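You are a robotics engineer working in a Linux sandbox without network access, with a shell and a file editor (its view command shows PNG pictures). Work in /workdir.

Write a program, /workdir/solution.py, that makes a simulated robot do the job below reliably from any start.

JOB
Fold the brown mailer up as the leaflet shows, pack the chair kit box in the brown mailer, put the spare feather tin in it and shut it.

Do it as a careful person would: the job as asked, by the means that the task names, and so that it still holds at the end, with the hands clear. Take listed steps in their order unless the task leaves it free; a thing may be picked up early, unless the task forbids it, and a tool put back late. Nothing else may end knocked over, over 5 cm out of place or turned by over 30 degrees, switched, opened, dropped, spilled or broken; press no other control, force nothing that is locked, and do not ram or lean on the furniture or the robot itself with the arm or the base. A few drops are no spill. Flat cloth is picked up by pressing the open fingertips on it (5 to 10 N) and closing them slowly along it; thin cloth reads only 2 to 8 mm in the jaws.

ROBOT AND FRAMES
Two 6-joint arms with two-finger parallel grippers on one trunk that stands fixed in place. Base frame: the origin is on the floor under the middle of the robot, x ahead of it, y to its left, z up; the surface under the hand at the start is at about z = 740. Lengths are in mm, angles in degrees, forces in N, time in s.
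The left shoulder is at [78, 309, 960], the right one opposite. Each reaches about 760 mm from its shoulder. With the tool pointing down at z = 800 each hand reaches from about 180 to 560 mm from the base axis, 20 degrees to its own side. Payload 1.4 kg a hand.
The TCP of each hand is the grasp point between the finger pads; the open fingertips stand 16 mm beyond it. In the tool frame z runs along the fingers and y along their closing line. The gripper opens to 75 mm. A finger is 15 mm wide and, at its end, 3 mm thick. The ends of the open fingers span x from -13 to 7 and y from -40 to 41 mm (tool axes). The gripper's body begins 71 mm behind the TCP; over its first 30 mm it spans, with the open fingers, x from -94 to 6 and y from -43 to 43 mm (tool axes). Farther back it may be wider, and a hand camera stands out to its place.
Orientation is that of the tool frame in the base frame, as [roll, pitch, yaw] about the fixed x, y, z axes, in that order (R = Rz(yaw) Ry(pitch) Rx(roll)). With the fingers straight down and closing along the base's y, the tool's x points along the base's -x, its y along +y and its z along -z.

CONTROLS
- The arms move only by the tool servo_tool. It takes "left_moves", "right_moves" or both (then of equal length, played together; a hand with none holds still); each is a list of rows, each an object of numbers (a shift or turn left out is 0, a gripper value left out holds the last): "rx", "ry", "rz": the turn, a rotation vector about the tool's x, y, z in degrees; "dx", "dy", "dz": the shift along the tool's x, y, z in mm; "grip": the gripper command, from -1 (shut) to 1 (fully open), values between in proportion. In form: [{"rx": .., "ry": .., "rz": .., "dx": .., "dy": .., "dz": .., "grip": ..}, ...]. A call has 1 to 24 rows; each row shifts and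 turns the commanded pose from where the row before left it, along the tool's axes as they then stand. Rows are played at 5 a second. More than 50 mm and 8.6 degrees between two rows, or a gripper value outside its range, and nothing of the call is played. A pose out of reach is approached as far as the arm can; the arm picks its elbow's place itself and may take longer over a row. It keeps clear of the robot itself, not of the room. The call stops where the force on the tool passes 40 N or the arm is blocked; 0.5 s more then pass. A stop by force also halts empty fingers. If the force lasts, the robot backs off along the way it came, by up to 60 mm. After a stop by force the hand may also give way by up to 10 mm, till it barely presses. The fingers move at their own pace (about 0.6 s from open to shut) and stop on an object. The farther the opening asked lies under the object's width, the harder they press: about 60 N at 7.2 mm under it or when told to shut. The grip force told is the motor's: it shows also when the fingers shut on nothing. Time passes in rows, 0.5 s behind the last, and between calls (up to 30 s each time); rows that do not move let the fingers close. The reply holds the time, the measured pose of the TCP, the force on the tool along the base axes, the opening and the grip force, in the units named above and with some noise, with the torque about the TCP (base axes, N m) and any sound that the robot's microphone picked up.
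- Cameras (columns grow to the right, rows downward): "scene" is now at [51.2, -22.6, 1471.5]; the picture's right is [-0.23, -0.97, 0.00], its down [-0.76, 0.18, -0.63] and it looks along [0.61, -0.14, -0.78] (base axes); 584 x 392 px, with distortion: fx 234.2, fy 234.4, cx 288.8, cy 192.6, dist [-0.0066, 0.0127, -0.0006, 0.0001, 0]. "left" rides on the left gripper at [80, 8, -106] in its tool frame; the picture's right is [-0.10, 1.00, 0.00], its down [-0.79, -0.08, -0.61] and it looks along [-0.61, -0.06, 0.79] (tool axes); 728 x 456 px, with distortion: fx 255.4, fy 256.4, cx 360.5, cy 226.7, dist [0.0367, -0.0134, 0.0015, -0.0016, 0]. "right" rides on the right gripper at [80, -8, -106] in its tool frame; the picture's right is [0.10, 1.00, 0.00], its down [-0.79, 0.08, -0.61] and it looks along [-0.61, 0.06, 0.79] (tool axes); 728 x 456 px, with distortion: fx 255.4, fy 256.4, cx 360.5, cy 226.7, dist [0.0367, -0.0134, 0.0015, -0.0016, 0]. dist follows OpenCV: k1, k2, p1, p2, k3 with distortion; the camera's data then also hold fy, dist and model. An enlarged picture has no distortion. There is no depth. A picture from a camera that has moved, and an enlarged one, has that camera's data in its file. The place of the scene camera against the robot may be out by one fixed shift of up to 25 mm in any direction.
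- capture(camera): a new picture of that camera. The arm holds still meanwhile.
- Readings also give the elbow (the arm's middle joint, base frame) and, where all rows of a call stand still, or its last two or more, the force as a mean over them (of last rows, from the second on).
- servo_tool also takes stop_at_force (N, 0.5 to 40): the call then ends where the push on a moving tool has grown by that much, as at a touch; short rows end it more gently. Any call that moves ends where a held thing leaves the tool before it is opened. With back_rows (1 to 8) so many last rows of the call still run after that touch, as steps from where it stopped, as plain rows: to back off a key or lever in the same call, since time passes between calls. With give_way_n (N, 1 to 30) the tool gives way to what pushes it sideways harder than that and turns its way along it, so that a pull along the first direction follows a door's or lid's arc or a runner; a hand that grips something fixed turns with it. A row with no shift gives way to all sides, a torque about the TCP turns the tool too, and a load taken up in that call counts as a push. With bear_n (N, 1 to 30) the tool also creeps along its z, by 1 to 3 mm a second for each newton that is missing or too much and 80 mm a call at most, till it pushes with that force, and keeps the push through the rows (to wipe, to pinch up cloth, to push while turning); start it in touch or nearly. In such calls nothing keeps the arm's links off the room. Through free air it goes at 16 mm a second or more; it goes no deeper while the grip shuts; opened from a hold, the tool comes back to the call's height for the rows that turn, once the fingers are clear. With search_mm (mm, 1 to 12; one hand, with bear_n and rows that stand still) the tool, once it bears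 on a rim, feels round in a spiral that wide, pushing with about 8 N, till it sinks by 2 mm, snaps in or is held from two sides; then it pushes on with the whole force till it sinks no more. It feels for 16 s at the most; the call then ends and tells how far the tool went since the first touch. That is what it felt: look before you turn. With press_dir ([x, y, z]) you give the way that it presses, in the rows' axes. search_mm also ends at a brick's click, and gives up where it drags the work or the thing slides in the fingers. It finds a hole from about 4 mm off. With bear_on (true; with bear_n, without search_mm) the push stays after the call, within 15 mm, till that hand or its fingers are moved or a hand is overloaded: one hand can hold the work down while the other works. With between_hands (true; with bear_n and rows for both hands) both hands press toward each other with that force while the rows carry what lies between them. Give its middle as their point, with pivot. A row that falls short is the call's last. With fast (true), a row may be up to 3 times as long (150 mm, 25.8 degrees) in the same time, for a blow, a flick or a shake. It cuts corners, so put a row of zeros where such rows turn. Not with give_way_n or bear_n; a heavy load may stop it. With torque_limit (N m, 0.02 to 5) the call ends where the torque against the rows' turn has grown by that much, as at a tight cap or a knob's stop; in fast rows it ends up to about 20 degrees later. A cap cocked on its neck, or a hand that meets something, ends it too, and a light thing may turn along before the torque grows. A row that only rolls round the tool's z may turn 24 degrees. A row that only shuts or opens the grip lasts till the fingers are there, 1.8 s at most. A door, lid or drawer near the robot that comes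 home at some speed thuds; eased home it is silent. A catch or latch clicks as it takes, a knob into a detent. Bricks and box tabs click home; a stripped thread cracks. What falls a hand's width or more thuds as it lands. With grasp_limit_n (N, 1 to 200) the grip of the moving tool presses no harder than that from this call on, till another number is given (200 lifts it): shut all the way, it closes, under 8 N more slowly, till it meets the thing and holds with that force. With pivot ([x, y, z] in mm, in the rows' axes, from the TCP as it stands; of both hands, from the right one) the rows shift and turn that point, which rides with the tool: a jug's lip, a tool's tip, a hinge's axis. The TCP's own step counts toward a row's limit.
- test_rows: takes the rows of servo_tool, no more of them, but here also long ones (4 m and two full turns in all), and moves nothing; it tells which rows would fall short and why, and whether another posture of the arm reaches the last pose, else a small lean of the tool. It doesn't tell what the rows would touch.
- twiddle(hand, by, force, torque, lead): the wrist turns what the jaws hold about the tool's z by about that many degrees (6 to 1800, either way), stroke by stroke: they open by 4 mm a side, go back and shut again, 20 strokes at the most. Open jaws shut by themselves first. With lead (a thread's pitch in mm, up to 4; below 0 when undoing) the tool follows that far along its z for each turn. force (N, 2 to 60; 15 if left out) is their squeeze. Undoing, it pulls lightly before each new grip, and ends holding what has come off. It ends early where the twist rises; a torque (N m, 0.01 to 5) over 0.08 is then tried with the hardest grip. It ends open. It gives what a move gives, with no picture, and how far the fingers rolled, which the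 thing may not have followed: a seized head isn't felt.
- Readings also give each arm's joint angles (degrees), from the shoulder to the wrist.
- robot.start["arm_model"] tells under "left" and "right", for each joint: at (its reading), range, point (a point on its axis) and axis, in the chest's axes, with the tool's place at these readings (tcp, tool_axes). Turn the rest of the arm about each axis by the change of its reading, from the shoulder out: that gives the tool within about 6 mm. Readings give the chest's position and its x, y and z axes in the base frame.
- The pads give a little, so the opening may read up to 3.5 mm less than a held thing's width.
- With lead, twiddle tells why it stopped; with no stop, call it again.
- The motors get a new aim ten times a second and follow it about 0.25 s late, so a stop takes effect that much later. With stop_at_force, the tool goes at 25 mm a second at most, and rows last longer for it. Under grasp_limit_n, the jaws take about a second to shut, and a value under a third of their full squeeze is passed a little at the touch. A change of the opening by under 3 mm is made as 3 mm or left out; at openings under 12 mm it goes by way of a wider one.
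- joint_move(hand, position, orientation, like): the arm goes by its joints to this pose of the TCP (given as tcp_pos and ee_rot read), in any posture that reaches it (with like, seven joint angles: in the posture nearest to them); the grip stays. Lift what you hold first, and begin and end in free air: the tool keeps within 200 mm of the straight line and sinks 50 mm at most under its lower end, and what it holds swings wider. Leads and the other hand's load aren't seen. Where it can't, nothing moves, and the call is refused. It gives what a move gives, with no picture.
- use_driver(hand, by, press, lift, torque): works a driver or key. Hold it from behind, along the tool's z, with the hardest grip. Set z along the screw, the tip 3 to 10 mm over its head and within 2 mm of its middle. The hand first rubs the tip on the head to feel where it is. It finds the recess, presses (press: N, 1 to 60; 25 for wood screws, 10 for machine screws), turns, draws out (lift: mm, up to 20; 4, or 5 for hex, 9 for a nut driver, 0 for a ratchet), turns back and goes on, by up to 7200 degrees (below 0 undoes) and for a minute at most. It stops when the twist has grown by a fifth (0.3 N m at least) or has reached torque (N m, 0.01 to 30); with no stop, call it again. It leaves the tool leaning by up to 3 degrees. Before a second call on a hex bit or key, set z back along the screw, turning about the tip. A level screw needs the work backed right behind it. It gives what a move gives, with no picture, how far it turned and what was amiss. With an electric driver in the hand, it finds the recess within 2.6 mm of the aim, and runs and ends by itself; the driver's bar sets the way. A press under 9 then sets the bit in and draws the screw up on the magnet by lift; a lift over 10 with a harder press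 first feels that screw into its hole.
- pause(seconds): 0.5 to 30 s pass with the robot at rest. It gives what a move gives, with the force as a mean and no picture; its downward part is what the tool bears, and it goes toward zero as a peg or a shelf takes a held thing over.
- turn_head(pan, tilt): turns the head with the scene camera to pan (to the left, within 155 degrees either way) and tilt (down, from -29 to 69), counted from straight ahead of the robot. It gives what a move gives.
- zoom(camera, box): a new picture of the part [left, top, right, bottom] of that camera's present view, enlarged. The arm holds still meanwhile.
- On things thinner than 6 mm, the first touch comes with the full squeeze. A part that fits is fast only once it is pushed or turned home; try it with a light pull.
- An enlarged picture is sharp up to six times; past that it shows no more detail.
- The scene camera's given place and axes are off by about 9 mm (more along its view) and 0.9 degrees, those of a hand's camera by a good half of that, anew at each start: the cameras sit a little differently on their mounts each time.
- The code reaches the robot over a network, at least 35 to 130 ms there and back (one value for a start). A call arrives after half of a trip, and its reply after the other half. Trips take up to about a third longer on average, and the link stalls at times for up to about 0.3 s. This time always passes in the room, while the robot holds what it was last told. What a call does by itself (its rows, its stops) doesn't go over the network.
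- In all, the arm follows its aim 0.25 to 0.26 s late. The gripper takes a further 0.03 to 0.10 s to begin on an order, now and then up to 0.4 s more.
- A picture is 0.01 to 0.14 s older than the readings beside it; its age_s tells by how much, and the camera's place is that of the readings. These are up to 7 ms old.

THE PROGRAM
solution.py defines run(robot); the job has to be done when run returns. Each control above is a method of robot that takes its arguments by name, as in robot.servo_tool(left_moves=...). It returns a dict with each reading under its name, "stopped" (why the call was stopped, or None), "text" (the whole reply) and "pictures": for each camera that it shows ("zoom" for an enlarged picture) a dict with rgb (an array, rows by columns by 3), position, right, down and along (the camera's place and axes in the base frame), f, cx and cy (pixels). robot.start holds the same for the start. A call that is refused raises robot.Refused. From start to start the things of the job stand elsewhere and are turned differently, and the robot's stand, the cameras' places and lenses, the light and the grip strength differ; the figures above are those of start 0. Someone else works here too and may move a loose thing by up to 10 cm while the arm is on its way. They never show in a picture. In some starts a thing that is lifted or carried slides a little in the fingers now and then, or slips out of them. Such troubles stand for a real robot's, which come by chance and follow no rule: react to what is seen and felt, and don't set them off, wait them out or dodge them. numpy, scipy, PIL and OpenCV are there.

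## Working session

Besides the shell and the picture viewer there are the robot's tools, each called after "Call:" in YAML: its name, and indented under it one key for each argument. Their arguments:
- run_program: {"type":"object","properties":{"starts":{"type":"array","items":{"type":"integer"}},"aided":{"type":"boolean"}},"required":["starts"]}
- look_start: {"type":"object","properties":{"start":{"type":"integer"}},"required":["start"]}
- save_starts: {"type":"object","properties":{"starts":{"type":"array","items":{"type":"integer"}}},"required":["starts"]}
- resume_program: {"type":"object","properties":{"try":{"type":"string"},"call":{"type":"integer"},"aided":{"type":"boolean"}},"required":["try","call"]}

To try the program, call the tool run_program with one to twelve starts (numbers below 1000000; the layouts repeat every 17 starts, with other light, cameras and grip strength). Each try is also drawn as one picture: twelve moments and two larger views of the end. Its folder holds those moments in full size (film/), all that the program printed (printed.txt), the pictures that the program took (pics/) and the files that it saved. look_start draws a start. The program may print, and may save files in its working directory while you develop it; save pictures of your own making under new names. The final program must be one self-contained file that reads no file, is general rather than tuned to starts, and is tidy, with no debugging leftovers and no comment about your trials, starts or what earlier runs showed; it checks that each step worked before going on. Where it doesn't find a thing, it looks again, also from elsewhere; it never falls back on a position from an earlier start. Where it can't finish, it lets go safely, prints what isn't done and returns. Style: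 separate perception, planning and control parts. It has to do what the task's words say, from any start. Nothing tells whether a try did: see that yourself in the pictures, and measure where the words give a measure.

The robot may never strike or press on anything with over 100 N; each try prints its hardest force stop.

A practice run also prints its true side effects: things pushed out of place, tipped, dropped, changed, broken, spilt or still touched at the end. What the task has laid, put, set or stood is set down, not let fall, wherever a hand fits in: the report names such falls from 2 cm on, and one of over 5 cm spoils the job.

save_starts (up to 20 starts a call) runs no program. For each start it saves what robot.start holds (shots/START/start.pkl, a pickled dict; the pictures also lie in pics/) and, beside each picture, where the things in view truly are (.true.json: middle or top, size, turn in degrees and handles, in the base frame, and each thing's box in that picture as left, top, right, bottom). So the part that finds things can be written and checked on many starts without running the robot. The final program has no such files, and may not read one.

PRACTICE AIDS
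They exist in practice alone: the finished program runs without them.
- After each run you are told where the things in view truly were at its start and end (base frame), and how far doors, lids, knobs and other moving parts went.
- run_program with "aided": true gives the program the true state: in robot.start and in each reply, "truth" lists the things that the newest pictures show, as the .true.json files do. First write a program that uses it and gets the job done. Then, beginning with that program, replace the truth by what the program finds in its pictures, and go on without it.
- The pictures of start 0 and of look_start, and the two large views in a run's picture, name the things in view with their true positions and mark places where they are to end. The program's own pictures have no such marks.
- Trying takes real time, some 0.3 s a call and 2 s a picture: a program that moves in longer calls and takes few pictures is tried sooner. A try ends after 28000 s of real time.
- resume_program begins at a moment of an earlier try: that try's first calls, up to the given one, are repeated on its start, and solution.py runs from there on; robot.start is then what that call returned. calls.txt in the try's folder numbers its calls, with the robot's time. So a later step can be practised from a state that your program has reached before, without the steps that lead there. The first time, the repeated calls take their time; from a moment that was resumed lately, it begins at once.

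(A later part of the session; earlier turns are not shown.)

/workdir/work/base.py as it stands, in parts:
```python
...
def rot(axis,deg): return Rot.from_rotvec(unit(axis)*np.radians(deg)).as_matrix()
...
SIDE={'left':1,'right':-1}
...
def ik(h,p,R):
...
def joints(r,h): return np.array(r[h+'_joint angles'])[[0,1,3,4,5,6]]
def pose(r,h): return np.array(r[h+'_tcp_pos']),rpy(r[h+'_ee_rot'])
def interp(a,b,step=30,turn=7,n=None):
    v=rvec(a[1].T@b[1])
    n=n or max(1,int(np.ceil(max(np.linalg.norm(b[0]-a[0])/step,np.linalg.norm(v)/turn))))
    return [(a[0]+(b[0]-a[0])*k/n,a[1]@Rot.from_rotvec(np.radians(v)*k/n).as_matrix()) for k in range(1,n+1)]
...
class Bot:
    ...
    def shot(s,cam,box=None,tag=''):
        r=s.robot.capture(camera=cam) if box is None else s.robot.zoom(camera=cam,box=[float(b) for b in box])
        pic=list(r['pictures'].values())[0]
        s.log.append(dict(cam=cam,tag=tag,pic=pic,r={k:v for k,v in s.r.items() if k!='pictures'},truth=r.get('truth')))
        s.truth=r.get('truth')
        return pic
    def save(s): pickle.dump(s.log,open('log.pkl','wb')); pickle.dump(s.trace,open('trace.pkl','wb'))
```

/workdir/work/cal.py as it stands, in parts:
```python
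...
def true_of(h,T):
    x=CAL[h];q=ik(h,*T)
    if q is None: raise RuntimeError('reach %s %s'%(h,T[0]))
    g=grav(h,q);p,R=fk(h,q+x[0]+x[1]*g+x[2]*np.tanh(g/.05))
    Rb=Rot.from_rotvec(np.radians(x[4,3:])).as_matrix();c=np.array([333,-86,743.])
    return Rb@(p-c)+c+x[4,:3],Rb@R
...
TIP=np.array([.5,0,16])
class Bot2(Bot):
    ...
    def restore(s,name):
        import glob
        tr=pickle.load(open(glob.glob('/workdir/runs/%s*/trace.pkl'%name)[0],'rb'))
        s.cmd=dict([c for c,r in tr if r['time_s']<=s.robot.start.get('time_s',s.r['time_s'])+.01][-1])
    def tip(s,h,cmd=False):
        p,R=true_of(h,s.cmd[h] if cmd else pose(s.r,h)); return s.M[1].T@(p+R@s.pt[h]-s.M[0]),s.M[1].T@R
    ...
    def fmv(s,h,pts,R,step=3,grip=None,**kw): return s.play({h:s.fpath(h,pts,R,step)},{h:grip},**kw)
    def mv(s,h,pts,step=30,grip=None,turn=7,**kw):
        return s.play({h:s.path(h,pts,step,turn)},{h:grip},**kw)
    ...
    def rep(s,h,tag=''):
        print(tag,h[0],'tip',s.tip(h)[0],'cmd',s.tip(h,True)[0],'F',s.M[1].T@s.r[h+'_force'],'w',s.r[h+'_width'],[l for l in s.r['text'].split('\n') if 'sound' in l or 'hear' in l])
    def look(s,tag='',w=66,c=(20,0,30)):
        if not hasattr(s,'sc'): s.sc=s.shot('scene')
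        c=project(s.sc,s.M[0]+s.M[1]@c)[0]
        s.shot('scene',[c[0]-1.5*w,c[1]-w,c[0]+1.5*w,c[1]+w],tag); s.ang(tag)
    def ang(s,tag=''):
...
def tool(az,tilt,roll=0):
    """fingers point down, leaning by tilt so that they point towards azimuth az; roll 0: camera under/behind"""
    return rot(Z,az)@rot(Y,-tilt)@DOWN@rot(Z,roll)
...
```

Call:
resume_program:
  try: "019_start5"
  call: 16
  aided: true

```text
start 5: the program ran to its end; ended at 62 s after 35 calls; force stops 0; side effects: mailer right inner is still touched; picture: runs/021_start5/film.png
truly, at the start (base frame, mm): brown mailer middle [333.0, -86.0, 741.0], turned -104.0 degrees; chair kit box middle [415.0, 236.0, 751.0], turned 153.0 degrees; brown mailer inside top [337.0, -87.0, 743.0], turned -104.0 degrees; spare feather tin middle [224.0, 109.0, 749.0], turned 68.0 degrees; brown mailer front wall middle [252.0, -66.0, 741.0], turned to 0.0 degrees (shut 90.0, open 0.0); brown mailer back wall middle [415.0, -107.0, 741.0], turned to -0.0 degrees (shut 90.0, open 0.0); brown mailer left inner wall middle [384.0, 114.0, 741.0], turned to -0.0 degrees (shut 90.0, open 0.0); brown mailer right outer wall middle [300.0, -218.0, 741.0], turned to -0.0 degrees (shut 90.0, open 0.0); brown mailer right front ear middle [223.0, -185.0, 741.0], turned to -0.0 degrees (shut 90.0, open 0.0); brown mailer right back ear middle [383.0, -225.0, 741.0], turned to 0.0 degrees (shut 90.0, open 0.0); brown mailer left wall top middle [375.0, 81.0, 741.0], turned to -0.0 degrees (shut 90.0, open 0.0); brown mailer right wall top middle [291.0, -253.0, 741.0], turned to -0.0 degrees (shut 90.0, open 0.0); brown mailer left outer wall middle [366.0, 46.0, 741.0], turned to -0.0 degrees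 (shut 90.0, open 0.0); brown mailer left front ear middle [283.0, 53.0, 741.0], turned to -0.0 degrees (shut 90.0, open 0.0); brown mailer left back ear middle [443.0, 13.0, 741.0], turned to 0.0 degrees (shut 90.0, open 0.0); brown mailer lid middle [495.0, -127.0, 741.0], turned to -0.0 degrees (shut 90.0, open 0.0)
truly, at the end (base frame, mm): brown mailer middle [370.0, -123.0, 742.0], turned -104.0 degrees; chair kit box middle [415.0, 236.0, 751.0], turned 153.0 degrees; brown mailer inside top [374.0, -124.0, 743.0], turned -104.0 degrees; spare feather tin middle [224.0, 109.0, 749.0], turned 68.0 degrees; brown mailer right inner wall middle [319.0, -324.0, 741.0], turned to 0.1 degrees (shut 90.0, open 0.0); brown mailer right wall top middle [328.0, -290.0, 741.0], turned to -0.1 degrees (shut 90.0, open 0.0); brown mailer right outer wall middle [337.0, -255.0, 741.0], turned to -0.0 degrees (shut 90.0, open 0.0); brown mailer front wall middle [289.0, -103.0, 742.0], turned to 0.9 degrees (shut 90.0, open 0.0); brown mailer back wall middle [452.0, -144.0, 742.0], turned to 0.0 degrees (shut 90.0, open 0.0); brown mailer right back ear middle [420.0, -262.0, 742.0], turned to 0.0 degrees (shut 90.0, open 0.0); brown mailer right front ear middle [260.0, -222.0, 742.0], turned to 0.0 degrees (shut 90.0, open 0.0); brown mailer left outer wall middle [404.0, 9.0, 742.0], turned to 0.0 degrees (shut 90.0, open 0.0); brown mailer left front ear middle [320.0, 16.0, 742.0], turned to 0.0 degrees (shut 90.0, open 0.0); brown mailer left back ear middle [480.0, -25.0, 742.0], turned to 0.0 degrees (shut 90.0, open 0.0); brown mailer left wall top middle [413.0, 43.0, 742.0], turned to 0.0 degrees (shut 90.0, open 0.0); brown mailer lid middle [531.0, -164.0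, 742.0], turned to -0.0 degrees (shut 90.0, open 0.0)
truly, parts that move: brown mailer front wall turns from 90 (shut) to 0 (open) degrees: 0 at the start, 0 to 2.8 on the way, 0.9 at the end; brown mailer back wall turns from 90 (shut) to 0 (open) degrees: -0 at the start, -0 to 0.1 on the way, 0 at the end; brown mailer left inner wall turns from 90 (shut) to 0 (open) degrees: -0 at the start, -0 to -0 on the way, -0 at the end; brown mailer right outer wall turns from 90 (shut) to 0 (open) degrees: -0 at the start, -0 to -0 on the way, -0 at the end; brown mailer right front ear turns from 90 (shut) to 0 (open) degrees: -0 at the start, -0 to -0 on the way, 0 at the end; brown mailer right back ear turns from 90 (shut) to 0 (open) degrees: 0 at the start, 0 to 0.1 on the way, 0 at the end; brown mailer left wall top turns from 90 (shut) to 0 (open) degrees: -0 at the start, -0 to -0 on the way, 0 at the end; brown mailer right wall top turns from 90 (shut) to 0 (open) degrees: -0 at the start, -0.1 to -0 on the way, -0.1 at the end
 r tip [60.7  8.4  4.4] cmd [65. 10. -1.] F [-2.7 -1.7  2.6] w 74.9 []
M M[367.0, -124.0, 741.0] -103.0 t0
 r tip [ 35.3 -38.6   1.6] cmd [ 35. -40. -18.] F [-2.9 -4.  12.4] w 0.0 []
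 l tip [-123.4   28.1   -0.4] cmd [-124.   30.   -4.] F [ 2.2 -0.7  0.7] w 50.0 []
 l tip [-113.8   28.2   -0.2] cmd [-107.1   27.8   -0.2] F [-3.3  2.6 -0.1] w 50.0 []
 l tip [-112.6   28.6    0.4] cmd [-93.1  24.7   4.4] F [ 2.5 -6.2 -1.6] w 50.4 []
 l tip [-112.1   29.3    1.8] cmd [-92.1  24.6  11.2] F [-3.5  0.1  0.2] w 50.0 []
3 M[368.0, -124.0, 742.0] -104.0 t0 fw=1
 l tip [-111.    30.6    3.9] cmd [-92.2  25.2  14.8] F [-2.8 -0.6 -2.2] w 50.0 []
7 M[369.0, -124.0, 742.0] -104.0 t0 fw=3
 l tip [-95.6  26.2  17.6] cmd [-91.9  25.7  19.1] F [-4.4  6.4  1.6] w 50.0 []
12 M[370.0, -123.0, 741.0] -104.0 t0 fw=1
 l tip [-92.4  27.3  26.1] cmd [-88.5  26.9  30. ] F [ 0.6 -0.4 -0.8] w 50.0 []
25 M[370.0, -123.0, 741.0] -104.0 t0 fw=1
 l tip [-77.8  26.4  45. ] cmd [-77.   27.9  43.9] F [-2.6  0.8  0.6] w 50.0 []
45 M[370.0, -123.0, 741.0] -104.0 t0 fw=1
 l tip [-60.3  26.7  54. ] cmd [-60.   28.5  52.9] F [-0.7  1.9  0.2] w 50.0 []
65 M[370.0, -123.0, 742.0] -104.0 t0 fw=1
 l tip [-35.8  29.5  55.4] cmd [-37.1  30.4  53.9] F [-3.6  3.8  0.4] w 50.0 []
90 M[370.0, -123.0, 742.0] -104.0 t0 fw=1
 l tip [-21.8  31.   43.3] cmd [-22.   33.   41.6] F [-6.2  4.7  0.4] w 50.0 []
115 M[370.0, -123.0, 742.0] -104.0 t0 fw=1
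end M[370.0, -123.0, 742.0] -104.0 t0 fw=1
```

```bash
cd /workdir; head -24 runs/021*/calls.txt | tail -8;  sed -n 24,32p runs/021*/calls.txt; cat > work/e1.py <<'E'
def truthM(B,tag='M'):
    B.shot('left');t=[t for t in B.truth if t['name']=='brown mailer'][0]
    B.M=(np.array(t['centre'][:2]+[740.]),rot(Z,t['yaw']+90));B.ang(tag)
def run(robot):
    B=Bot2(robot,(np.array([367,-124,740.]),rot(Z,-13.5)));B.restore('021');h='left'
    B.mv('right',[[35,-40,-26]],step=5);B.rep('right')
    v=30
    for tilt,N,w,step in [(8,10,50,3),(0,5,0,3),(2,5,74,3),(2,10,74,3),(16,5,30,3),(16,10,30,3),(8,5,50,6)]:
        B.pt[h]=np.array([.5,-w/2 if w else 2.5,16]);RL=tool(0,tilt,90)
        B.mv(h,[([-124,v,14],RL)],grip=w/37.5-1);B.mv(h,[[-124,v,-3]],step=4)
        B.fmv(h,[([-116.4,v,-3],[2,0,0]),([-116.4,v,-3],[N,0,0])],RL);B.rep(h)
        B.fmv(h,[([-116.4,v,8],[N,0,.5])],RL,step=step);B.rep(h);truthM(B,str((tilt,N,w,step)))
        B.mv(h,[[-124,v,10],[-124,v,20],[-105,v,20],[-105,v,-1],[-105,v,20]],step=10)
    B.save()
E
cat work/base.py work/cal.py work/e1.py > solution.py
```

```text
17 20.5 s servo_tool
18 21.8 s servo_tool
19 24.4 s servo_tool
20 25.6 s servo_tool
21 27.0 s servo_tool
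22 27.1 s capture
23 30.1 s servo_tool
24 31.2 s servo_tool
24 31.2 s servo_tool
25 33.2 s servo_tool
26 36.6 s servo_tool
27 38.2 s servo_tool
28 39.9 s servo_tool
29 41.7 s servo_tool
30 43.3 s servo_tool
31 43.4 s capture
32 44.6 s servo_tool
```

Call:
resume_program:
  try: "021_start5"
  call: 27
  aided: true

```text
start 5: the program ran to its end; ended at 120 s after 43 calls; force stops 0; side effects: mailer is still touched; picture: runs/022_start5/film.png
truly, at the start (base frame, mm): brown mailer middle [333.0, -86.0, 741.0], turned -104.0 degrees; chair kit box middle [415.0, 236.0, 751.0], turned 153.0 degrees; brown mailer inside top [337.0, -87.0, 743.0], turned -104.0 degrees; spare feather tin middle [224.0, 109.0, 749.0], turned 68.0 degrees; brown mailer front wall middle [252.0, -66.0, 741.0], turned to 0.0 degrees (shut 90.0, open 0.0); brown mailer back wall middle [415.0, -107.0, 741.0], turned to -0.0 degrees (shut 90.0, open 0.0); brown mailer left inner wall middle [384.0, 114.0, 741.0], turned to -0.0 degrees (shut 90.0, open 0.0); brown mailer right outer wall middle [300.0, -218.0, 741.0], turned to -0.0 degrees (shut 90.0, open 0.0); brown mailer right front ear middle [223.0, -185.0, 741.0], turned to -0.0 degrees (shut 90.0, open 0.0); brown mailer right back ear middle [383.0, -225.0, 741.0], turned to 0.0 degrees (shut 90.0, open 0.0); brown mailer left wall top middle [375.0, 81.0, 741.0], turned to -0.0 degrees (shut 90.0, open 0.0); brown mailer right wall top middle [291.0, -253.0, 741.0], turned to -0.0 degrees (shut 90.0, open 0.0); brown mailer left outer wall middle [366.0, 46.0, 741.0], turned to -0.0 degrees (shut 90.0, open 0.0); brown mailer left front ear middle [283.0, 53.0, 741.0], turned to -0.0 degrees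 (shut 90.0, open 0.0); brown mailer left back ear middle [443.0, 13.0, 741.0], turned to 0.0 degrees (shut 90.0, open 0.0); brown mailer lid middle [495.0, -127.0, 741.0], turned to -0.0 degrees (shut 90.0, open 0.0)
truly, at the end (base frame, mm): brown mailer middle [380.0, -120.0, 741.0], turned -108.0 degrees; brown mailer inside top [384.0, -121.0, 743.0], turned -108.0 degrees; spare feather tin middle [224.0, 109.0, 749.0], turned 68.0 degrees; brown mailer front wall middle [300.0, -95.0, 742.0], turned to -0.0 degrees (shut 90.0, open 0.0); brown mailer back wall middle [460.0, -146.0, 742.0], turned to 0.1 degrees (shut 90.0, open 0.0); brown mailer left front ear middle [339.0, 22.0, 742.0], turned to 0.0 degrees (shut 90.0, open 0.0); brown mailer right back ear middle [422.0, -262.0, 742.0], turned to 0.1 degrees (shut 90.0, open 0.0); brown mailer right outer wall middle [339.0, -250.0, 742.0], turned to 0.0 degrees (shut 90.0, open 0.0); brown mailer right wall top middle [328.0, -284.0, 742.0], turned to -0.0 degrees (shut 90.0, open 0.0); brown mailer lid middle [539.0, -171.0, 742.0], turned to -0.1 degrees (shut 90.0, open 0.0); brown mailer left outer wall middle [422.0, 9.0, 742.0], turned to 0.1 degrees (shut 90.0, open 0.0); brown mailer right front ear middle [264.0, -212.0, 742.0], turned to 0.0 degrees (shut 90.0, open 0.0); brown mailer right lid wing middle [503.0, -281.0, 742.0], turned to 0.0 degrees (shut 90.0, open 0.0); brown mailer right inner wall middle [317.0, -317.0, 742.0], turned to -0.0 degrees (shut 90.0, open 0.0); brown mailer left wall top middle [433.0, 44.0, 742.0], turned to -0.0 degrees (shut 90.0, open 0.0); brown mailer left back ear middle [496.0, -29.0, 742.0], turned to 0.0 degrees (shut 90.0, open 0.0)
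truly, parts that move: brown mailer front wall turns from 90 (shut) to 0 (open) degrees: 0 at the start, 0 to 4.7 on the way, -0 at the end; brown mailer back wall turns from 90 (shut) to 0 (open) degrees: -0 at the start, -0 to 0.2 on the way, 0.1 at the end; brown mailer left inner wall turns from 90 (shut) to 0 (open) degrees: -0 at the start, -0 to -0 on the way, -0 at the end; brown mailer right outer wall turns from 90 (shut) to 0 (open) degrees: -0 at the start, -0 to -0 on the way, 0 at the end; brown mailer right front ear turns from 90 (shut) to 0 (open) degrees: -0 at the start, -0 to -0 on the way, 0 at the end; brown mailer right back ear turns from 90 (shut) to 0 (open) degrees: 0 at the start, 0 to 0.1 on the way, 0.1 at the end; brown mailer left wall top turns from 90 (shut) to 0 (open) degrees: -0 at the start, -0 to -0 on the way, -0 at the end; brown mailer right wall top turns from 90 (shut) to 0 (open) degrees: -0 at the start, -0 to -0 on the way, -0 at the end
 r tip [ 36.  -38.4   0.6] cmd [ 35. -40. -26.] F [-4.3 -4.8 16.9] w 0.0 []
 l tip [-107.3   33.1    3.1] cmd [-69.6  20.2  13.5] F [-7.3  1.8 -2.2] w 50.4 []
 l tip [-74.1  20.9  22. ] cmd [-69.5  20.2  25.7] F [ 1.1 -3.2 -0.2] w 50.0 []
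(8, 10, 50, 3) M[373.0, -123.0, 741.0] -105.0 t0 fw=1
 l tip [-113.5   28.7    0.2] cmd [-92.6  24.4   4.6] F [-5.7  1.6  0.8] w 0.0 []
 l tip [-112.7   28.6    5.4] cmd [-92.2  24.1  16.9] F [-2.7 -0.4 -1.3] w 0.0 []
(0, 5, 0, 3) M[373.0, -123.0, 742.0] -105.0 t0 fw=4
 l tip [-113.2   27.8    0.1] cmd [-91.6  24.9   3. ] F [-1.3 -1.1 -0.3] w 73.8 []
 l tip [-112.9   27.9    5.1] cmd [-91.4  24.7  15.2] F [-2.5 -0.9 -2.6] w 73.8 []
(2, 5, 74, 3) M[374.0, -122.0, 742.0] -105.0 t0 fw=5
 l tip [-109.    34.7    1.7] cmd [-66.6  20.7  10.8] F [-4.5  0.2 -0.6] w 74.2 []
 l tip [-108.8   34.9    2. ] cmd [-66.7  20.8  22.9] F [-3.3 -1.1 -2.8] w 74.2 []
(2, 10, 74, 3) M[377.0, -121.0, 742.0] -107.0 t0 fw=2
 l tip [-112.8   29.3    0.2] cmd [-94.1  24.    7.3] F [-2.4  0.6  3.1] w 30.2 []
 l tip [-112.5   29.2    1.7] cmd [-93.4  23.6  19.7] F [ 2.3 -5.2 -3. ] w 30.2 []
(16, 5, 30, 3) M[378.0, -121.0, 741.0] -107.0 t0 fw=0
 l tip [-111.9   30.7    0.8] cmd [-71.9  19.1  19.2] F [-5.5  0.3  2.8] w 31.0 []
 l tip [-110.4   32.4    3.2] cmd [-71.5  19.   31.4] F [-5.7  0.6 -1.3] w 30.6 []
(16, 10, 30, 3) M[380.0, -120.0, 741.0] -108.0 t0 fw=1
 l tip [-123.3   30.5   -0.3] cmd [-91.7  24.    5.7] F [-0.9 -4.   2.5] w 50.8 []
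 l tip [-113.2   29.     1. ] cmd [-91.2  23.7  18. ] F [ 1.  -5.  -1.4] w 50.4 []
(8, 5, 50, 6) M[380.0, -120.0, 741.0] -108.0 t0
```

```bash
cd /workdir; tail -1 runs/022*/calls.txt
cat > work/e1.py <<'E'
def arcp(a,r,v,back=0):
    a=np.radians(a); return np.array([-51.5-r*np.cos(a)-back*np.sin(a),v,1.5+r*np.sin(a)-back*np.cos(a)])
def run(robot):
    B=Bot2(robot,(np.array([380,-120,740.]),rot(Z,-18)));B.restore('022');h='left'
    v=30;B.pt[h]=np.array([.5,2.5,16]);RL=tool(0,0,90)
    for H in [12,22,35]:
        B.mv(h,[([-124,v,14],RL)],grip=-1);B.mv(h,[[-124,v,-2]],step=4)
        B.fmv(h,[([-116.4,v,-2],[2,0,0]),([-116.4,v,-2],[5,0,0])],RL);B.rep(h)
        B.fmv(h,[([-51.5-np.sqrt(65**2-z*z),v,z],[5,0,.5+z/20]) for z in (H/2,H)],RL);B.rep(h);B.shot(h);B.ang(H)
        B.mv(h,[[-124,v,H]],step=10);B.shot(h);B.ang('rel')
    B.mv(h,[[-124,v,4]],step=8)
    for a in [15,30,50,70,90,110,130,150,165,178]:
        r=np.radians(a);n=np.array([np.sin(r),0,np.cos(r)]);t=np.array([np.cos(r),0,-np.sin(r)])
        F=n*(.4+3.6*a/90)+t*max(0,4-a/20)
        if a==70: B.mv('right',[[25,-44,30],[0,-200,30],[0,-200,10]]);B.mv('right',[[0,-200,-12]],step=5)
        p=arcp(a,65,v,1.5)-[0,0,np.interp(a,[15,30,90,110,130],[9,12,12,6,0])]
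        if a>=130: p=arcp(a,57,v,1.5)
        B.fmv(h,[(p,F)],RL);B.rep(h);B.shot(h);B.ang(a)
    B.mv(h,[arcp(a,57,v,1.5) for a in (150,120,90,60)],step=10);B.shot(h);B.ang('rel')
    B.look('end')
    B.save()
E
cat work/base.py work/cal.py work/e1.py > solution.py
```

```text
70 119.7 s servo_tool
```

Call:
resume_program:
  try: "022_start5"
  call: 70
  aided: true

```text
start 5: the program crashed; ended at 172 s after 38 calls; force stops 0; side effects: mailer right inner is still touched; picture: runs/023_start5/film.png
truly, at the start (base frame, mm): brown mailer middle [333.0, -86.0, 741.0], turned -104.0 degrees; chair kit box middle [415.0, 236.0, 751.0], turned 153.0 degrees; brown mailer inside top [337.0, -87.0, 743.0], turned -104.0 degrees; spare feather tin middle [224.0, 109.0, 749.0], turned 68.0 degrees; brown mailer front wall middle [252.0, -66.0, 741.0], turned to 0.0 degrees (shut 90.0, open 0.0); brown mailer back wall middle [415.0, -107.0, 741.0], turned to -0.0 degrees (shut 90.0, open 0.0); brown mailer left inner wall middle [384.0, 114.0, 741.0], turned to -0.0 degrees (shut 90.0, open 0.0); brown mailer right outer wall middle [300.0, -218.0, 741.0], turned to -0.0 degrees (shut 90.0, open 0.0); brown mailer right front ear middle [223.0, -185.0, 741.0], turned to -0.0 degrees (shut 90.0, open 0.0); brown mailer right back ear middle [383.0, -225.0, 741.0], turned to 0.0 degrees (shut 90.0, open 0.0); brown mailer left wall top middle [375.0, 81.0, 741.0], turned to -0.0 degrees (shut 90.0, open 0.0); brown mailer right wall top middle [291.0, -253.0, 741.0], turned to -0.0 degrees (shut 90.0, open 0.0); brown mailer left outer wall middle [366.0, 46.0, 741.0], turned to -0.0 degrees (shut 90.0, open 0.0); brown mailer left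 front ear middle [283.0, 53.0, 741.0], turned to -0.0 degrees (shut 90.0, open 0.0); brown mailer left back ear middle [443.0, 13.0, 741.0], turned to 0.0 degrees (shut 90.0, open 0.0); brown mailer lid middle [495.0, -127.0, 741.0], turned to -0.0 degrees (shut 90.0, open 0.0)
truly, at the end (base frame, mm): brown mailer middle [381.0, -119.0, 742.0], turned -108.0 degrees; chair kit box middle [415.0, 236.0, 751.0], turned 153.0 degrees; brown mailer inside top [385.0, -121.0, 743.0], turned -108.0 degrees; spare feather tin middle [224.0, 109.0, 749.0], turned 68.0 degrees; brown mailer right inner wall middle [317.0, -316.0, 741.0], turned to 0.1 degrees (shut 90.0, open 0.0); brown mailer right wall top middle [328.0, -283.0, 741.0], turned to -0.1 degrees (shut 90.0, open 0.0); brown mailer right outer wall middle [339.0, -249.0, 741.0], turned to -0.0 degrees (shut 90.0, open 0.0); brown mailer front wall middle [301.0, -93.0, 742.0], turned to 0.9 degrees (shut 90.0, open 0.0); brown mailer back wall middle [461.0, -145.0, 742.0], turned to 0.0 degrees (shut 90.0, open 0.0); brown mailer left outer wall middle [423.0, 10.0, 742.0], turned to 0.0 degrees (shut 90.0, open 0.0); brown mailer right back ear middle [421.0, -261.0, 742.0], turned to 0.1 degrees (shut 90.0, open 0.0); brown mailer right front ear middle [264.0, -210.0, 742.0], turned to 0.0 degrees (shut 90.0, open 0.0); brown mailer left front ear middle [341.0, 23.0, 742.0], turned to 0.0 degrees (shut 90.0, open 0.0); brown mailer left back ear middle [498.0, -28.0, 742.0], turned to 0.0 degrees (shut 90.0, open 0.0); brown mailer left wall top middle [434.0, 44.0, 742.0], turned to -0.0 degrees (shut 90.0, open 0.0); brown mailer left inner wall middle [445.0, 77.0, 742.0], turned to -0.0 degrees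 (shut 90.0, open 0.0)
truly, parts that move: brown mailer front wall turns from 90 (shut) to 0 (open) degrees: 0 at the start, 0 to 4.7 on the way, 0.9 at the end; brown mailer back wall turns from 90 (shut) to 0 (open) degrees: -0 at the start, -0 to 0.2 on the way, 0 at the end; brown mailer left inner wall turns from 90 (shut) to 0 (open) degrees: -0 at the start, -0 to -0 on the way, -0 at the end; brown mailer right outer wall turns from 90 (shut) to 0 (open) degrees: -0 at the start, -0 to -0 on the way, -0 at the end; brown mailer right front ear turns from 90 (shut) to 0 (open) degrees: -0 at the start, -0 to -0 on the way, 0 at the end; brown mailer right back ear turns from 90 (shut) to 0 (open) degrees: 0 at the start, 0 to 0.1 on the way, 0.1 at the end; brown mailer left wall top turns from 90 (shut) to 0 (open) degrees: -0 at the start, -0 to -0 on the way, -0 at the end; brown mailer right wall top turns from 90 (shut) to 0 (open) degrees: -0 at the start, -0.1 to -0 on the way, -0.1 at the end
]
22 M[381.0, -120.0, 741.0] -108.0 t0 fw=1
rel M[381.0, -120.0, 741.0] -108.0 t0 fw=1
 l tip [-121.4   32.4   -0.9] cmd [-91.8  24.1   6.3] F [-1.3 -1.1  3.8] w 0.0 []
 l tip [-86.7  24.8  34.8] cmd [-79.5  23.2  49.9] F [ 0.1  0.1 -0.9] w 0.0 []
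35 M[381.0, -119.0, 741.0] -108.0 t0 fw=0
rel M[381.0, -119.0, 741.0] -108.0 t0 fw=0
 l tip [-112.7   30.     0.5] cmd [-98.   26.   13.6] F [-3.8  2.7 -0.3] w 0.0 []
15 M[381.0, -119.0, 741.0] -108.0 t0
 l tip [-102.9   28.4   11.1] cmd [-94.1  26.8  25.6] F [ 2.8 -2.4 -1.9] w 0.0 []
30 M[381.0, -119.0, 741.0] -108.0 t0 fw=1
 l tip [-85.6  26.   33.2] cmd [-80.5  27.2  43.8] F [ 3.5 -4.1 -1.4] w 0.0 []
50 M[381.0, -119.0, 741.0] -108.0 t0 fw=1
 l tip [-64.   26.9  46.3] cmd [-59.2  27.3  57. ] F [-2.   1.7 -0.3] w 0.0 []
70 M[381.0, -119.0, 742.0] -108.0 t0 fw=1
 l tip [-38.   28.5  50.1] cmd [-34.1  28.1  60.7] F [-2.6  1.9 -0.8] w 0.0 []
90 M[381.0, -119.0, 742.0] -108.0 t0 fw=1
 l tip [-16.2  30.5  47. ] cmd [-11.8  30.2  57.6] F [-4.1  2.5 -0.1] w 0.0 []
110 M[381.0, -119.0, 742.0] -108.0 t0 fw=1
 l tip [-5.5 32.6 27.8] cmd [-1.3 32.3 38.1] F [-3.7  1.8  0.1] w 0.0 []
130 M[381.0, -119.0, 742.0] -108.0 t0 fw=1
Traceback (most recent call last):
  File "solution.py", line 190, in run
    B.fmv(h,[(p,F)],RL);B.rep(h);B.shot(h);B.ang(a)
    ~~~~~^^^^^^^^^^^^^^
  File "solution.py", line 148, in fmv
    def fmv(s,h,pts,R,step=3,grip=None,**kw): return s.play({h:s.fpath(h,pts,R,step)},{h:grip},**kw)
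                                                               ~~~~~~~^^^^^^^^^^^^^^
  File "solution.py", line 146, in fpath
    b=s.loaded(h,(np.array(p,float),R),np.array(F,float));out+=interp(a,b,step,4);a=b
  File "solution.py", line 140, in loaded
    C=s.tocmd(h,T);q=ik(h,*C);p,R,P,A=fk(h,q,True);t=p+R@s.pt[h];F=s.M[1]@F
  File "solution.py", line 129, in tocmd
    R=s.M[1]@T[1]; return cmd_of(h,(s.M[0]+s.M[1]@T[0]-R@s.pt[h],R))
                          ~~~~~~^^^^^^^^^^^^^^^^^^^^^^^^^^^^^^^^^^^^
  File "solution.py", line 115, in cmd_of
    A=true_of(h,C);C=(C[0]+T[0]-A[0],T[1]@A[1].T@C[1])
  File "solution.py", line 108, in true_of
    if q is None: raise RuntimeError('reach %s %s'%(h,T[0]))
                  ^^^^^^^^^^^^^^^^^^^^^^^^^^^^^^^^^^^^^^^^^^
RuntimeError: reach left [384.  -90.3 787.3]
```

```bash
cd /workdir; cat > work/t.py <<'E'
exec(open('work/base.py').read())
import glob
np.set_printoptions(precision=2)
for run in ['005','002']:
  f=glob.glob(f'runs/{run}*/trace.pkl')
  if not f:
    L=pickle.load(open(glob.glob(f'runs/{run}*/log.pkl')[0],'rb'));print(run,'no trace',len(L));continue
for runs in [['014','015','020'],['016','017','019','021','022']]:
 for h in SIDE:
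  E=[]
  for run in runs:
    tr=pickle.load(open(glob.glob(f'runs/{run}*/trace.pkl')[0],'rb'))
    for (c0,r0),(c,r) in zip(tr,tr[1:]):
        q=ik(h,*c[h]);q0=ik(h,*c0[h]);qr=joints(r,h)
        if np.abs(q-q0).max()<.2: continue
        tipz=(pose(r,h)[0]+pose(r,h)[1]@[0,0,16])[2]
        if np.linalg.norm(pose(r,h)[0]-c[h][0])<6 and tipz>752: E.append(np.r_[q-q0,q-qr])
  E=np.array(E)
  if len(E)==0: continue
  print(runs,h,len(E))
  for j in range(6):
    p=E[E[:,j]>1,6+j];n=E[E[:,j]<-1,6+j]
    print(' j',j+1,'pos',len(p),np.round(np.percentile(p,[10,50,90]),2) if len(p) else '', 'neg',len(n),np.round(np.percentile(n,[10,50,90]),2) if len(n) else '')
E
python3 work/t.py
```

```text
005 no trace 52Traceback (most recent call last):
  File "/workdir/work/t.py", line 7, in <module>
    L=pickle.load(open(glob.glob(f'runs/{run}*/log.pkl')[0],'rb'));print(run,'no trace',len(L));continue
                       ~~~~~~~~~~~~~~~~~~~~~~~~~~~~~~~~~^^^
IndexError: list index out of range
```

```bash
cd /workdir; sed -i "s/\['005','002'\]/[]/" work/t.py; python3 work/t.py
```

```text
['014', '015', '020'] left 24
 j 1 pos 11 [-0.13 -0.    0.1 ] neg 11 [-0.47 -0.31 -0.21]
 j 2 pos 9 [-0.22 -0.09  0.17] neg 4 [-0.87 -0.39 -0.32]
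 j 3 pos 5 [0.13 0.51 0.98] neg 5 [-0.07  0.19  0.63]
 j 4 pos 13 [-0.27  0.16  0.46] neg 11 [-0.76 -0.5  -0.28]
 j 5 pos 1 [-0.76 -0.76 -0.76] neg 1 [-0.53 -0.53 -0.53]
 j 6 pos 11 [-0.25  0.05  0.17] neg 11 [-0.44 -0.36 -0.11]
['016', '017', '019', '021', '022'] left 33
 j 1 pos 4 [-0.32 -0.25 -0.07] neg 14 [-0.25 -0.16  0.02]
 j 2 pos 16 [0.09 0.3  0.52] neg 6 [-0.6  -0.25 -0.12]
 j 3 pos 5 [-0.42  0.17  0.44] neg 21 [-0.73 -0.33  0.17]
 j 4 pos 23 [-0.09  0.23  0.6 ] neg 9 [-0.53 -0.11  0.34]
 j 5 pos 4 [0.04 0.14 0.91] neg 2 [-0.17 -0.16 -0.15]
 j 6 pos 2 [-0.2  -0.11 -0.02] neg 17 [-0.44 -0.15  0.  ]
['016', '017', '019', '021', '022'] right 7
 j 1 pos 0  neg 2 [-0.19 -0.15 -0.11]
 j 2 pos 4 [-0.02  0.13  0.31] neg 3 [-0.26 -0.23 -0.17]
 j 3 pos 4 [0.07 0.28 0.59] neg 2 [0.04 0.18 0.32]
 j 4 pos 3 [-0.35 -0.2   0.13] neg 3 [-0.31 -0.26 -0.1 ]
 j 5 pos 0  neg 1 [-0.35 -0.35 -0.35]
 j 6 pos 1 [0.04 0.04 0.04] neg 1 [-0.31 -0.31 -0.31]
```

```bash
cd /workdir; cat >> work/cal.py <<'E'
def truthM(B,tag='M',cam='left'):
    B.shot(cam);t=[t for t in B.truth if t['name']=='brown mailer'][0]
    B.M=(np.array(t['centre'][:2]+[740.]),rot(Z,t['yaw']+90));B.ang(tag)
def edge_lift(B,h,p,d,R,top,L=65,N=5,gap=6):
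    p=np.array(p,float);d=np.array(d,float)
    B.mv(h,[(p-gap*d+12*Z,R)],grip=-1);B.mv(h,[p-gap*d-3*Z],step=4)
    zt=B.tip(h)[0][2];s=-gap;o=[]
    for i in range(6):
        B.fmv(h,[(p+s*d+zt*Z,(N+1)*d-1.5*Z)],R,step=5)
        t=B.tip(h)[0];s0,s=s,(t-p)@d;o.append((round(s,1),round(t[2]-zt,1)))
        if s-s0<.7 and i>0: break
    print('zt %.1f'%zt,*o)
    B.fmv(h,[(p+(s+L-np.sqrt(L*L-z*z))*d+(z+zt)*Z,N*d+(1+z/20)*Z) for z in (top/2,top)],R)
    t=B.tip(h)[0];print('lifted %.1f %.1f'%((t-p)@d-s,t[2]-zt))
E
cat > work/e1.py <<'E'
def arcp(a,r,v,back=0):
    a=np.radians(a); return np.array([-51.5-r*np.cos(a)-back*np.sin(a),v,1.5+r*np.sin(a)-back*np.cos(a)])
def run(robot):
    B=Bot2(robot,(np.array([380,-120,740.]),rot(Z,-18)));B.restore('022');h='left'
    v=30;B.pt[h]=np.array([.5,2.5,16]);RL=tool(0,0,90)
    for H in [12,22,35]:
        edge_lift(B,h,[-116.4,v,0],X,RL,H);B.shot(h);B.ang(H)
        B.mv(h,[[-124,v,H]],step=10);B.shot(h);B.ang('rel')
    B.mv(h,[[-124,v,4]],step=8)
    for a in [15,30,50,70,90,110,130,150,165,178]:
        r=np.radians(a);n=np.array([np.sin(r),0,np.cos(r)]);t=np.array([np.cos(r),0,-np.sin(r)])
        F=n*(.4+3.6*a/90)+t*max(0,4-a/20)
        if a==70: B.mv('right',[[25,-44,30],[0,-200,30],[0,-200,10]]);B.mv('right',[[0,-200,-12]],step=5)
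        p=arcp(a,65,v,1.5)-[0,0,np.interp(a,[15,30,90,110,130],[9,12,12,6,0])]
        if a>=130: p=arcp(a,57,v+30,1.5);RL=tool(-60,15,150)
        B.fmv(h,[(p,F)],RL);B.shot(h);B.ang(a)
    B.rep(h);B.mv(h,[arcp(a,57,v+30,1.5) for a in (150,120,90,60)],step=10);B.shot(h);B.ang('rel')
    B.look('end')
    B.save()
E
cat work/base.py work/cal.py work/e1.py > solution.py
```

```text
(no output)
```

Call:
resume_program:
  try: "022_start5"
  call: 70
  aided: true

```text
start 5: the program ran to its end; ended at 184 s after 52 calls; force stops 0; side effects: mailer right inner is still touched; picture: runs/024_start5/film.png
truly, at the start (base frame, mm): brown mailer middle [333.0, -86.0, 741.0], turned -104.0 degrees; chair kit box middle [415.0, 236.0, 751.0], turned 153.0 degrees; brown mailer inside top [337.0, -87.0, 743.0], turned -104.0 degrees; spare feather tin middle [224.0, 109.0, 749.0], turned 68.0 degrees; brown mailer front wall middle [252.0, -66.0, 741.0], turned to 0.0 degrees (shut 90.0, open 0.0); brown mailer back wall middle [415.0, -107.0, 741.0], turned to -0.0 degrees (shut 90.0, open 0.0); brown mailer left inner wall middle [384.0, 114.0, 741.0], turned to -0.0 degrees (shut 90.0, open 0.0); brown mailer right outer wall middle [300.0, -218.0, 741.0], turned to -0.0 degrees (shut 90.0, open 0.0); brown mailer right front ear middle [223.0, -185.0, 741.0], turned to -0.0 degrees (shut 90.0, open 0.0); brown mailer right back ear middle [383.0, -225.0, 741.0], turned to 0.0 degrees (shut 90.0, open 0.0); brown mailer left wall top middle [375.0, 81.0, 741.0], turned to -0.0 degrees (shut 90.0, open 0.0); brown mailer right wall top middle [291.0, -253.0, 741.0], turned to -0.0 degrees (shut 90.0, open 0.0); brown mailer left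 outer wall middle [366.0, 46.0, 741.0], turned to -0.0 degrees (shut 90.0, open 0.0); brown mailer left front ear middle [283.0, 53.0, 741.0], turned to -0.0 degrees (shut 90.0, open 0.0); brown mailer left back ear middle [443.0, 13.0, 741.0], turned to 0.0 degrees (shut 90.0, open 0.0); brown mailer lid middle [495.0, -127.0, 741.0], turned to -0.0 degrees (shut 90.0, open 0.0)
truly, at the end (base frame, mm): brown mailer middle [380.0, -119.0, 742.0], turned -108.0 degrees; chair kit box middle [415.0, 236.0, 751.0], turned 153.0 degrees; brown mailer inside top [384.0, -120.0, 743.0], turned -108.0 degrees; spare feather tin middle [224.0, 109.0, 749.0], turned 68.0 degrees; brown mailer right inner wall middle [317.0, -316.0, 741.0], turned to 0.2 degrees (shut 90.0, open 0.0); brown mailer right wall top middle [328.0, -283.0, 741.0], turned to -0.1 degrees (shut 90.0, open 0.0); brown mailer right outer wall middle [339.0, -249.0, 741.0], turned to -0.0 degrees (shut 90.0, open 0.0); brown mailer front wall middle [301.0, -94.0, 742.0], turned to 0.8 degrees (shut 90.0, open 0.0); brown mailer left outer wall middle [422.0, 10.0, 742.0], turned to 0.1 degrees (shut 90.0, open 0.0); brown mailer left front ear middle [339.0, 23.0, 742.0], turned to 0.0 degrees (shut 90.0, open 0.0); brown mailer back wall middle [460.0, -145.0, 742.0], turned to 0.0 degrees (shut 90.0, open 0.0); brown mailer right back ear middle [421.0, -261.0, 742.0], turned to 0.1 degrees (shut 90.0, open 0.0); brown mailer right front ear middle [264.0, -211.0, 742.0], turned to 0.0 degrees (shut 90.0, open 0.0); brown mailer left back ear middle [496.0, -28.0, 742.0], turned to 0.0 degrees (shut 90.0, open 0.0); brown mailer left wall top middle [433.0, 44.0, 742.0], turned to -0.0 degrees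 (shut 90.0, open 0.0); brown mailer left inner wall middle [444.0, 78.0, 742.0], turned to -0.0 degrees (shut 90.0, open 0.0)
truly, parts that move: brown mailer front wall turns from 90 (shut) to 0 (open) degrees: 0 at the start, 0 to 1.3 on the way, 0.8 at the end; brown mailer back wall turns from 90 (shut) to 0 (open) degrees: -0 at the start, -0 to 0.1 on the way, 0 at the end; brown mailer left inner wall turns from 90 (shut) to 0 (open) degrees: -0 at the start, -0 to -0 on the way, -0 at the end; brown mailer right outer wall turns from 90 (shut) to 0 (open) degrees: -0 at the start, -0.1 to -0 on the way, -0 at the end; brown mailer right front ear turns from 90 (shut) to 0 (open) degrees: -0 at the start, -0 to -0 on the way, 0 at the end; brown mailer right back ear turns from 90 (shut) to 0 (open) degrees: 0 at the start, 0 to 0.1 on the way, 0.1 at the end; brown mailer left wall top turns from 90 (shut) to 0 (open) degrees: -0 at the start, -0 to -0 on the way, -0 at the end; brown mailer right wall top turns from 90 (shut) to 0 (open) degrees: -0 at the start, -0.1 to -0 on the way, -0.1 at the end
zt -1.5 (np.float64(-7.5), np.float64(0.6)) (np.float64(-7.7), np.float64(0.6))
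lifted 11.7 6.3
12 M[380.0, -120.0, 741.0] -108.0 t0 fw=1
rel M[380.0, -120.0, 741.0] -108.0 t0 fw=1
zt -1.5 (np.float64(-8.7), np.float64(0.4)) (np.float64(-8.7), np.float64(0.6))
lifted 23.4 20.1
22 M[380.0, -120.0, 741.0] -108.0 t0 fw=1
rel M[380.0, -120.0, 741.0] -108.0 t0 fw=1
zt -1.4 (np.float64(-8.2), np.float64(0.2)) (np.float64(-8.3), np.float64(0.3))
lifted 31.8 35.5
35 M[380.0, -120.0, 741.0] -108.0 t0 fw=1
rel M[380.0, -120.0, 741.0] -108.0 t0 fw=1
15 M[380.0, -120.0, 741.0] -108.0 t0 fw=1
30 M[381.0, -119.0, 741.0] -108.0 t0 fw=1
50 M[381.0, -119.0, 741.0] -108.0 t0 fw=1
70 M[380.0, -119.0, 742.0] -108.0 t0 fw=1
90 M[380.0, -119.0, 742.0] -108.0 t0 fw=1
110 M[380.0, -119.0, 742.0] -108.0 t0 fw=1
  >> left hand out of reach, approached as far as the arm can: row 17 (row 17: joint 6 at its end (1 is at the shoulder); short by 3.0 mm and 5.0 degrees)
  >> left hand out of reach, approached as far as the arm can: row 1 (row 1: joint 6 at its end (1 is at the shoulder); short by 2.0 mm and 4.0 degrees)
130 M[380.0, -119.0, 742.0] -108.0 t0 fw=1
150 M[380.0, -119.0, 742.0] -108.0 t0 fw=1
165 M[380.0, -119.0, 741.0] -108.0 t0 fw=1
178 M[380.0, -119.0, 741.0] -108.0 t0 fw=1
 l tip [-22.5  42.8   1.3] cmd [-22.4  77.5 -29.9] F [-2.9  3.8 14.4] w 0.0 []
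LIMIT left -61.671415841427915
  >> left hand out of reach, approached as far as the arm can: row 5 (row 5: joint 6 at its end (1 is at the shoulder); short by 11.0 mm and 1.0 degrees)
rel M[380.0, -119.0, 742.0] -108.0 t0 fw=1
end M[380.0, -119.0, 742.0] -108.0 t0 fw=1
```

```bash
cd /workdir; python3 - <<'E'
s=open('work/cal.py').read()
s=s[:s.index('def edge_lift')]+'''def edge_lift(B,h,p,d,R,top,L=65,N=5,gap=6,zt=None):
    p=np.array(p,float);d=np.array(d,float)
    B.mv(h,[(p-gap*d+12*Z,R)],grip=-1);B.mv(h,[p-gap*d-4*Z],step=4)
    zt=B.tip(h)[0][2];zc=zt+1.5;o=[]
    def st():
        t=B.tip(h)[0];o.append('%.1f/%.1f'%((t-p)@d,t[2]-zt));return (t-p)@d,t[2]-zt
    for i in range(5):
        B.mv(h,[p-gap*d+zc*Z]);s,z=st()
        if z>.5: break
        zc+=1
    zc-=1.5
    B.fmv(h,[(p+zc*Z,0*d),(p+2*d+zc*Z,2*d)],R,step=4);s,z=st()
    B.fmv(h,[(p+s*d+zt*Z,2*d-2*Z),(p+s*d+zt*Z,N*d-Z)],R,step=4);s,z=st()
    B.fmv(h,[(p+(s+L-np.sqrt(L*L-z*z))*d+(z+zt)*Z,N*d+(1+z/20)*Z) for z in (top/2,top)],R);st()
    print('zt %.1f'%zt,*o)
'''
open('work/cal.py','w').write(s)
s=open('work/e1.py').read()
s=s.replace("RL=tool(-60,15,150)","RL=tool(-70,15,60);B.pt[h]=TIP").replace("    B.mv(h,[[-124,v,4]],step=8)","    if [t for t in B.truth if t['name'].endswith('front wall')][0]['now']<4: return\n    B.mv(h,[[-124,v,4]],step=8)")
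open('work/e1.py','w').write(s)
E
cat work/base.py work/cal.py work/e1.py > solution.py
```

```text
(no output)
```

Call:
resume_program:
  try: "022_start5"
  call: 70
  aided: true

```text
start 5: the program ran to its end; ended at 162 s after 34 calls; force stops 0; side effects: mailer is still touched; picture: runs/025_start5/film.png
truly, at the start (base frame, mm): brown mailer middle [333.0, -86.0, 741.0], turned -104.0 degrees; chair kit box middle [415.0, 236.0, 751.0], turned 153.0 degrees; brown mailer inside top [337.0, -87.0, 743.0], turned -104.0 degrees; spare feather tin middle [224.0, 109.0, 749.0], turned 68.0 degrees; brown mailer front wall middle [252.0, -66.0, 741.0], turned to 0.0 degrees (shut 90.0, open 0.0); brown mailer back wall middle [415.0, -107.0, 741.0], turned to -0.0 degrees (shut 90.0, open 0.0); brown mailer left inner wall middle [384.0, 114.0, 741.0], turned to -0.0 degrees (shut 90.0, open 0.0); brown mailer right outer wall middle [300.0, -218.0, 741.0], turned to -0.0 degrees (shut 90.0, open 0.0); brown mailer right front ear middle [223.0, -185.0, 741.0], turned to -0.0 degrees (shut 90.0, open 0.0); brown mailer right back ear middle [383.0, -225.0, 741.0], turned to 0.0 degrees (shut 90.0, open 0.0); brown mailer left wall top middle [375.0, 81.0, 741.0], turned to -0.0 degrees (shut 90.0, open 0.0); brown mailer right wall top middle [291.0, -253.0, 741.0], turned to -0.0 degrees (shut 90.0, open 0.0); brown mailer left outer wall middle [366.0, 46.0, 741.0], turned to -0.0 degrees (shut 90.0, open 0.0); brown mailer left front ear middle [283.0, 53.0, 741.0], turned to -0.0 degrees (shut 90.0, open 0.0); brown mailer left back ear middle [443.0, 13.0, 741.0], turned to 0.0 degrees (shut 90.0, open 0.0); brown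 mailer lid middle [495.0, -127.0, 741.0], turned to -0.0 degrees (shut 90.0, open 0.0)
truly, at the end (base frame, mm): brown mailer middle [381.0, -119.0, 741.0], turned -108.0 degrees; brown mailer inside top [384.0, -121.0, 743.0], turned -108.0 degrees; spare feather tin middle [224.0, 109.0, 749.0], turned 68.0 degrees; brown mailer back wall middle [461.0, -145.0, 742.0], turned to 0.1 degrees (shut 90.0, open 0.0); brown mailer front wall middle [301.0, -94.0, 742.0], turned to 1.3 degrees (shut 90.0, open 0.0); brown mailer right back ear middle [422.0, -261.0, 742.0], turned to 0.1 degrees (shut 90.0, open 0.0); brown mailer right outer wall middle [339.0, -249.0, 742.0], turned to 0.0 degrees (shut 90.0, open 0.0); brown mailer left front ear middle [339.0, 23.0, 742.0], turned to 0.0 degrees (shut 90.0, open 0.0); brown mailer right wall top middle [328.0, -283.0, 742.0], turned to -0.0 degrees (shut 90.0, open 0.0); brown mailer lid middle [539.0, -170.0, 742.0], turned to -0.1 degrees (shut 90.0, open 0.0); brown mailer right front ear middle [265.0, -211.0, 742.0], turned to 0.0 degrees (shut 90.0, open 0.0); brown mailer right lid wing middle [504.0, -280.0, 742.0], turned to 0.0 degrees (shut 90.0, open 0.0); brown mailer right inner wall middle [318.0, -316.0, 742.0], turned to -0.0 degrees (shut 90.0, open 0.0); brown mailer left outer wall middle [422.0, 10.0, 742.0], turned to 0.1 degrees (shut 90.0, open 0.0); brown mailer left back ear middle [496.0, -28.0, 742.0], turned to 0.0 degrees (shut 90.0, open 0.0); brown mailer left wall top middle [433.0, 44.0, 742.0], turned to -0.0 degrees (shut 90.0, open 0.0)
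truly, parts that move: brown mailer front wall turns from 90 (shut) to 0 (open) degrees: 0 at the start, 0 to 2.3 on the way, 1.3 at the end; brown mailer back wall turns from 90 (shut) to 0 (open) degrees: -0 at the start, -0 to 0.1 on the way, 0.1 at the end; brown mailer left inner wall turns from 90 (shut) to 0 (open) degrees: -0 at the start, -0 to -0 on the way, -0 at the end; brown mailer right outer wall turns from 90 (shut) to 0 (open) degrees: -0 at the start, -0 to -0 on the way, 0 at the end; brown mailer right front ear turns from 90 (shut) to 0 (open) degrees: -0 at the start, -0 to -0 on the way, 0 at the end; brown mailer right back ear turns from 90 (shut) to 0 (open) degrees: 0 at the start, 0 to 0.1 on the way, 0.1 at the end; brown mailer left wall top turns from 90 (shut) to 0 (open) degrees: -0 at the start, -0 to -0 on the way, -0 at the end; brown mailer right wall top turns from 90 (shut) to 0 (open) degrees: -0 at the start, -0 to -0 on the way, -0 at the end
zt -1.6 -10.0/0.5 -7.8/0.7 -7.8/0.9 3.0/5.7
12 M[380.0, -120.0, 741.0] -108.0 t0 fw=2
rel M[380.0, -120.0, 741.0] -108.0 t0 fw=1
zt -1.6 -11.7/0.5 -11.7/0.5 -11.7/0.5 -11.8/0.6 -9.8/0.7 -9.8/0.6 11.0/19.9
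22 M[380.0, -120.0, 741.0] -108.0 t0 fw=1
rel M[380.0, -120.0, 741.0] -108.0 t0 fw=1
zt -1.7 -12.3/0.4 -12.3/0.4 -12.4/0.3 -12.4/0.4 -12.3/0.5 -10.2/0.6 -10.1/1.0 18.9/36.1
35 M[381.0, -119.0, 741.0] -108.0 t0 fw=1
rel M[381.0, -119.0, 741.0] -108.0 t0 fw=1
```

```bash
cd /workdir; cat > work/t.py <<'E'
exec(open('work/base.py').read());exec(open('work/cal.py').read())
import glob,sys
M=(np.array([380,-120,740.]),rot(Z,-18))
tr=pickle.load(open(glob.glob('runs/025*/trace.pkl')[0],'rb'))
def tip(h,T):
    p,R=true_of(h,T);return M[1].T@(p+R@[.5,2.5,16]-M[0])
for c,r in tr[:18]:
    print(tip('left',c['left']),tip('left',pose(r,'left')),M[1].T@r['left_force'],np.round(ik('left',*c['left'])-joints(r,'left'),1),r['left_width'])
print(joints(r,'left'))
E
python3 work/t.py; ls runs/025*/pics | head -3
```

```text
103_left.json
103_left.png
106_left.jsonTraceback (most recent call last):
  File "/workdir/work/t.py", line 4, in <module>
    tr=pickle.load(open(glob.glob('runs/025*/trace.pkl')[0],'rb'))
                        ~~~~~~~~~~~~~~~~~~~~~~~~~~~~~~~~^^^
IndexError: list index out of range
```

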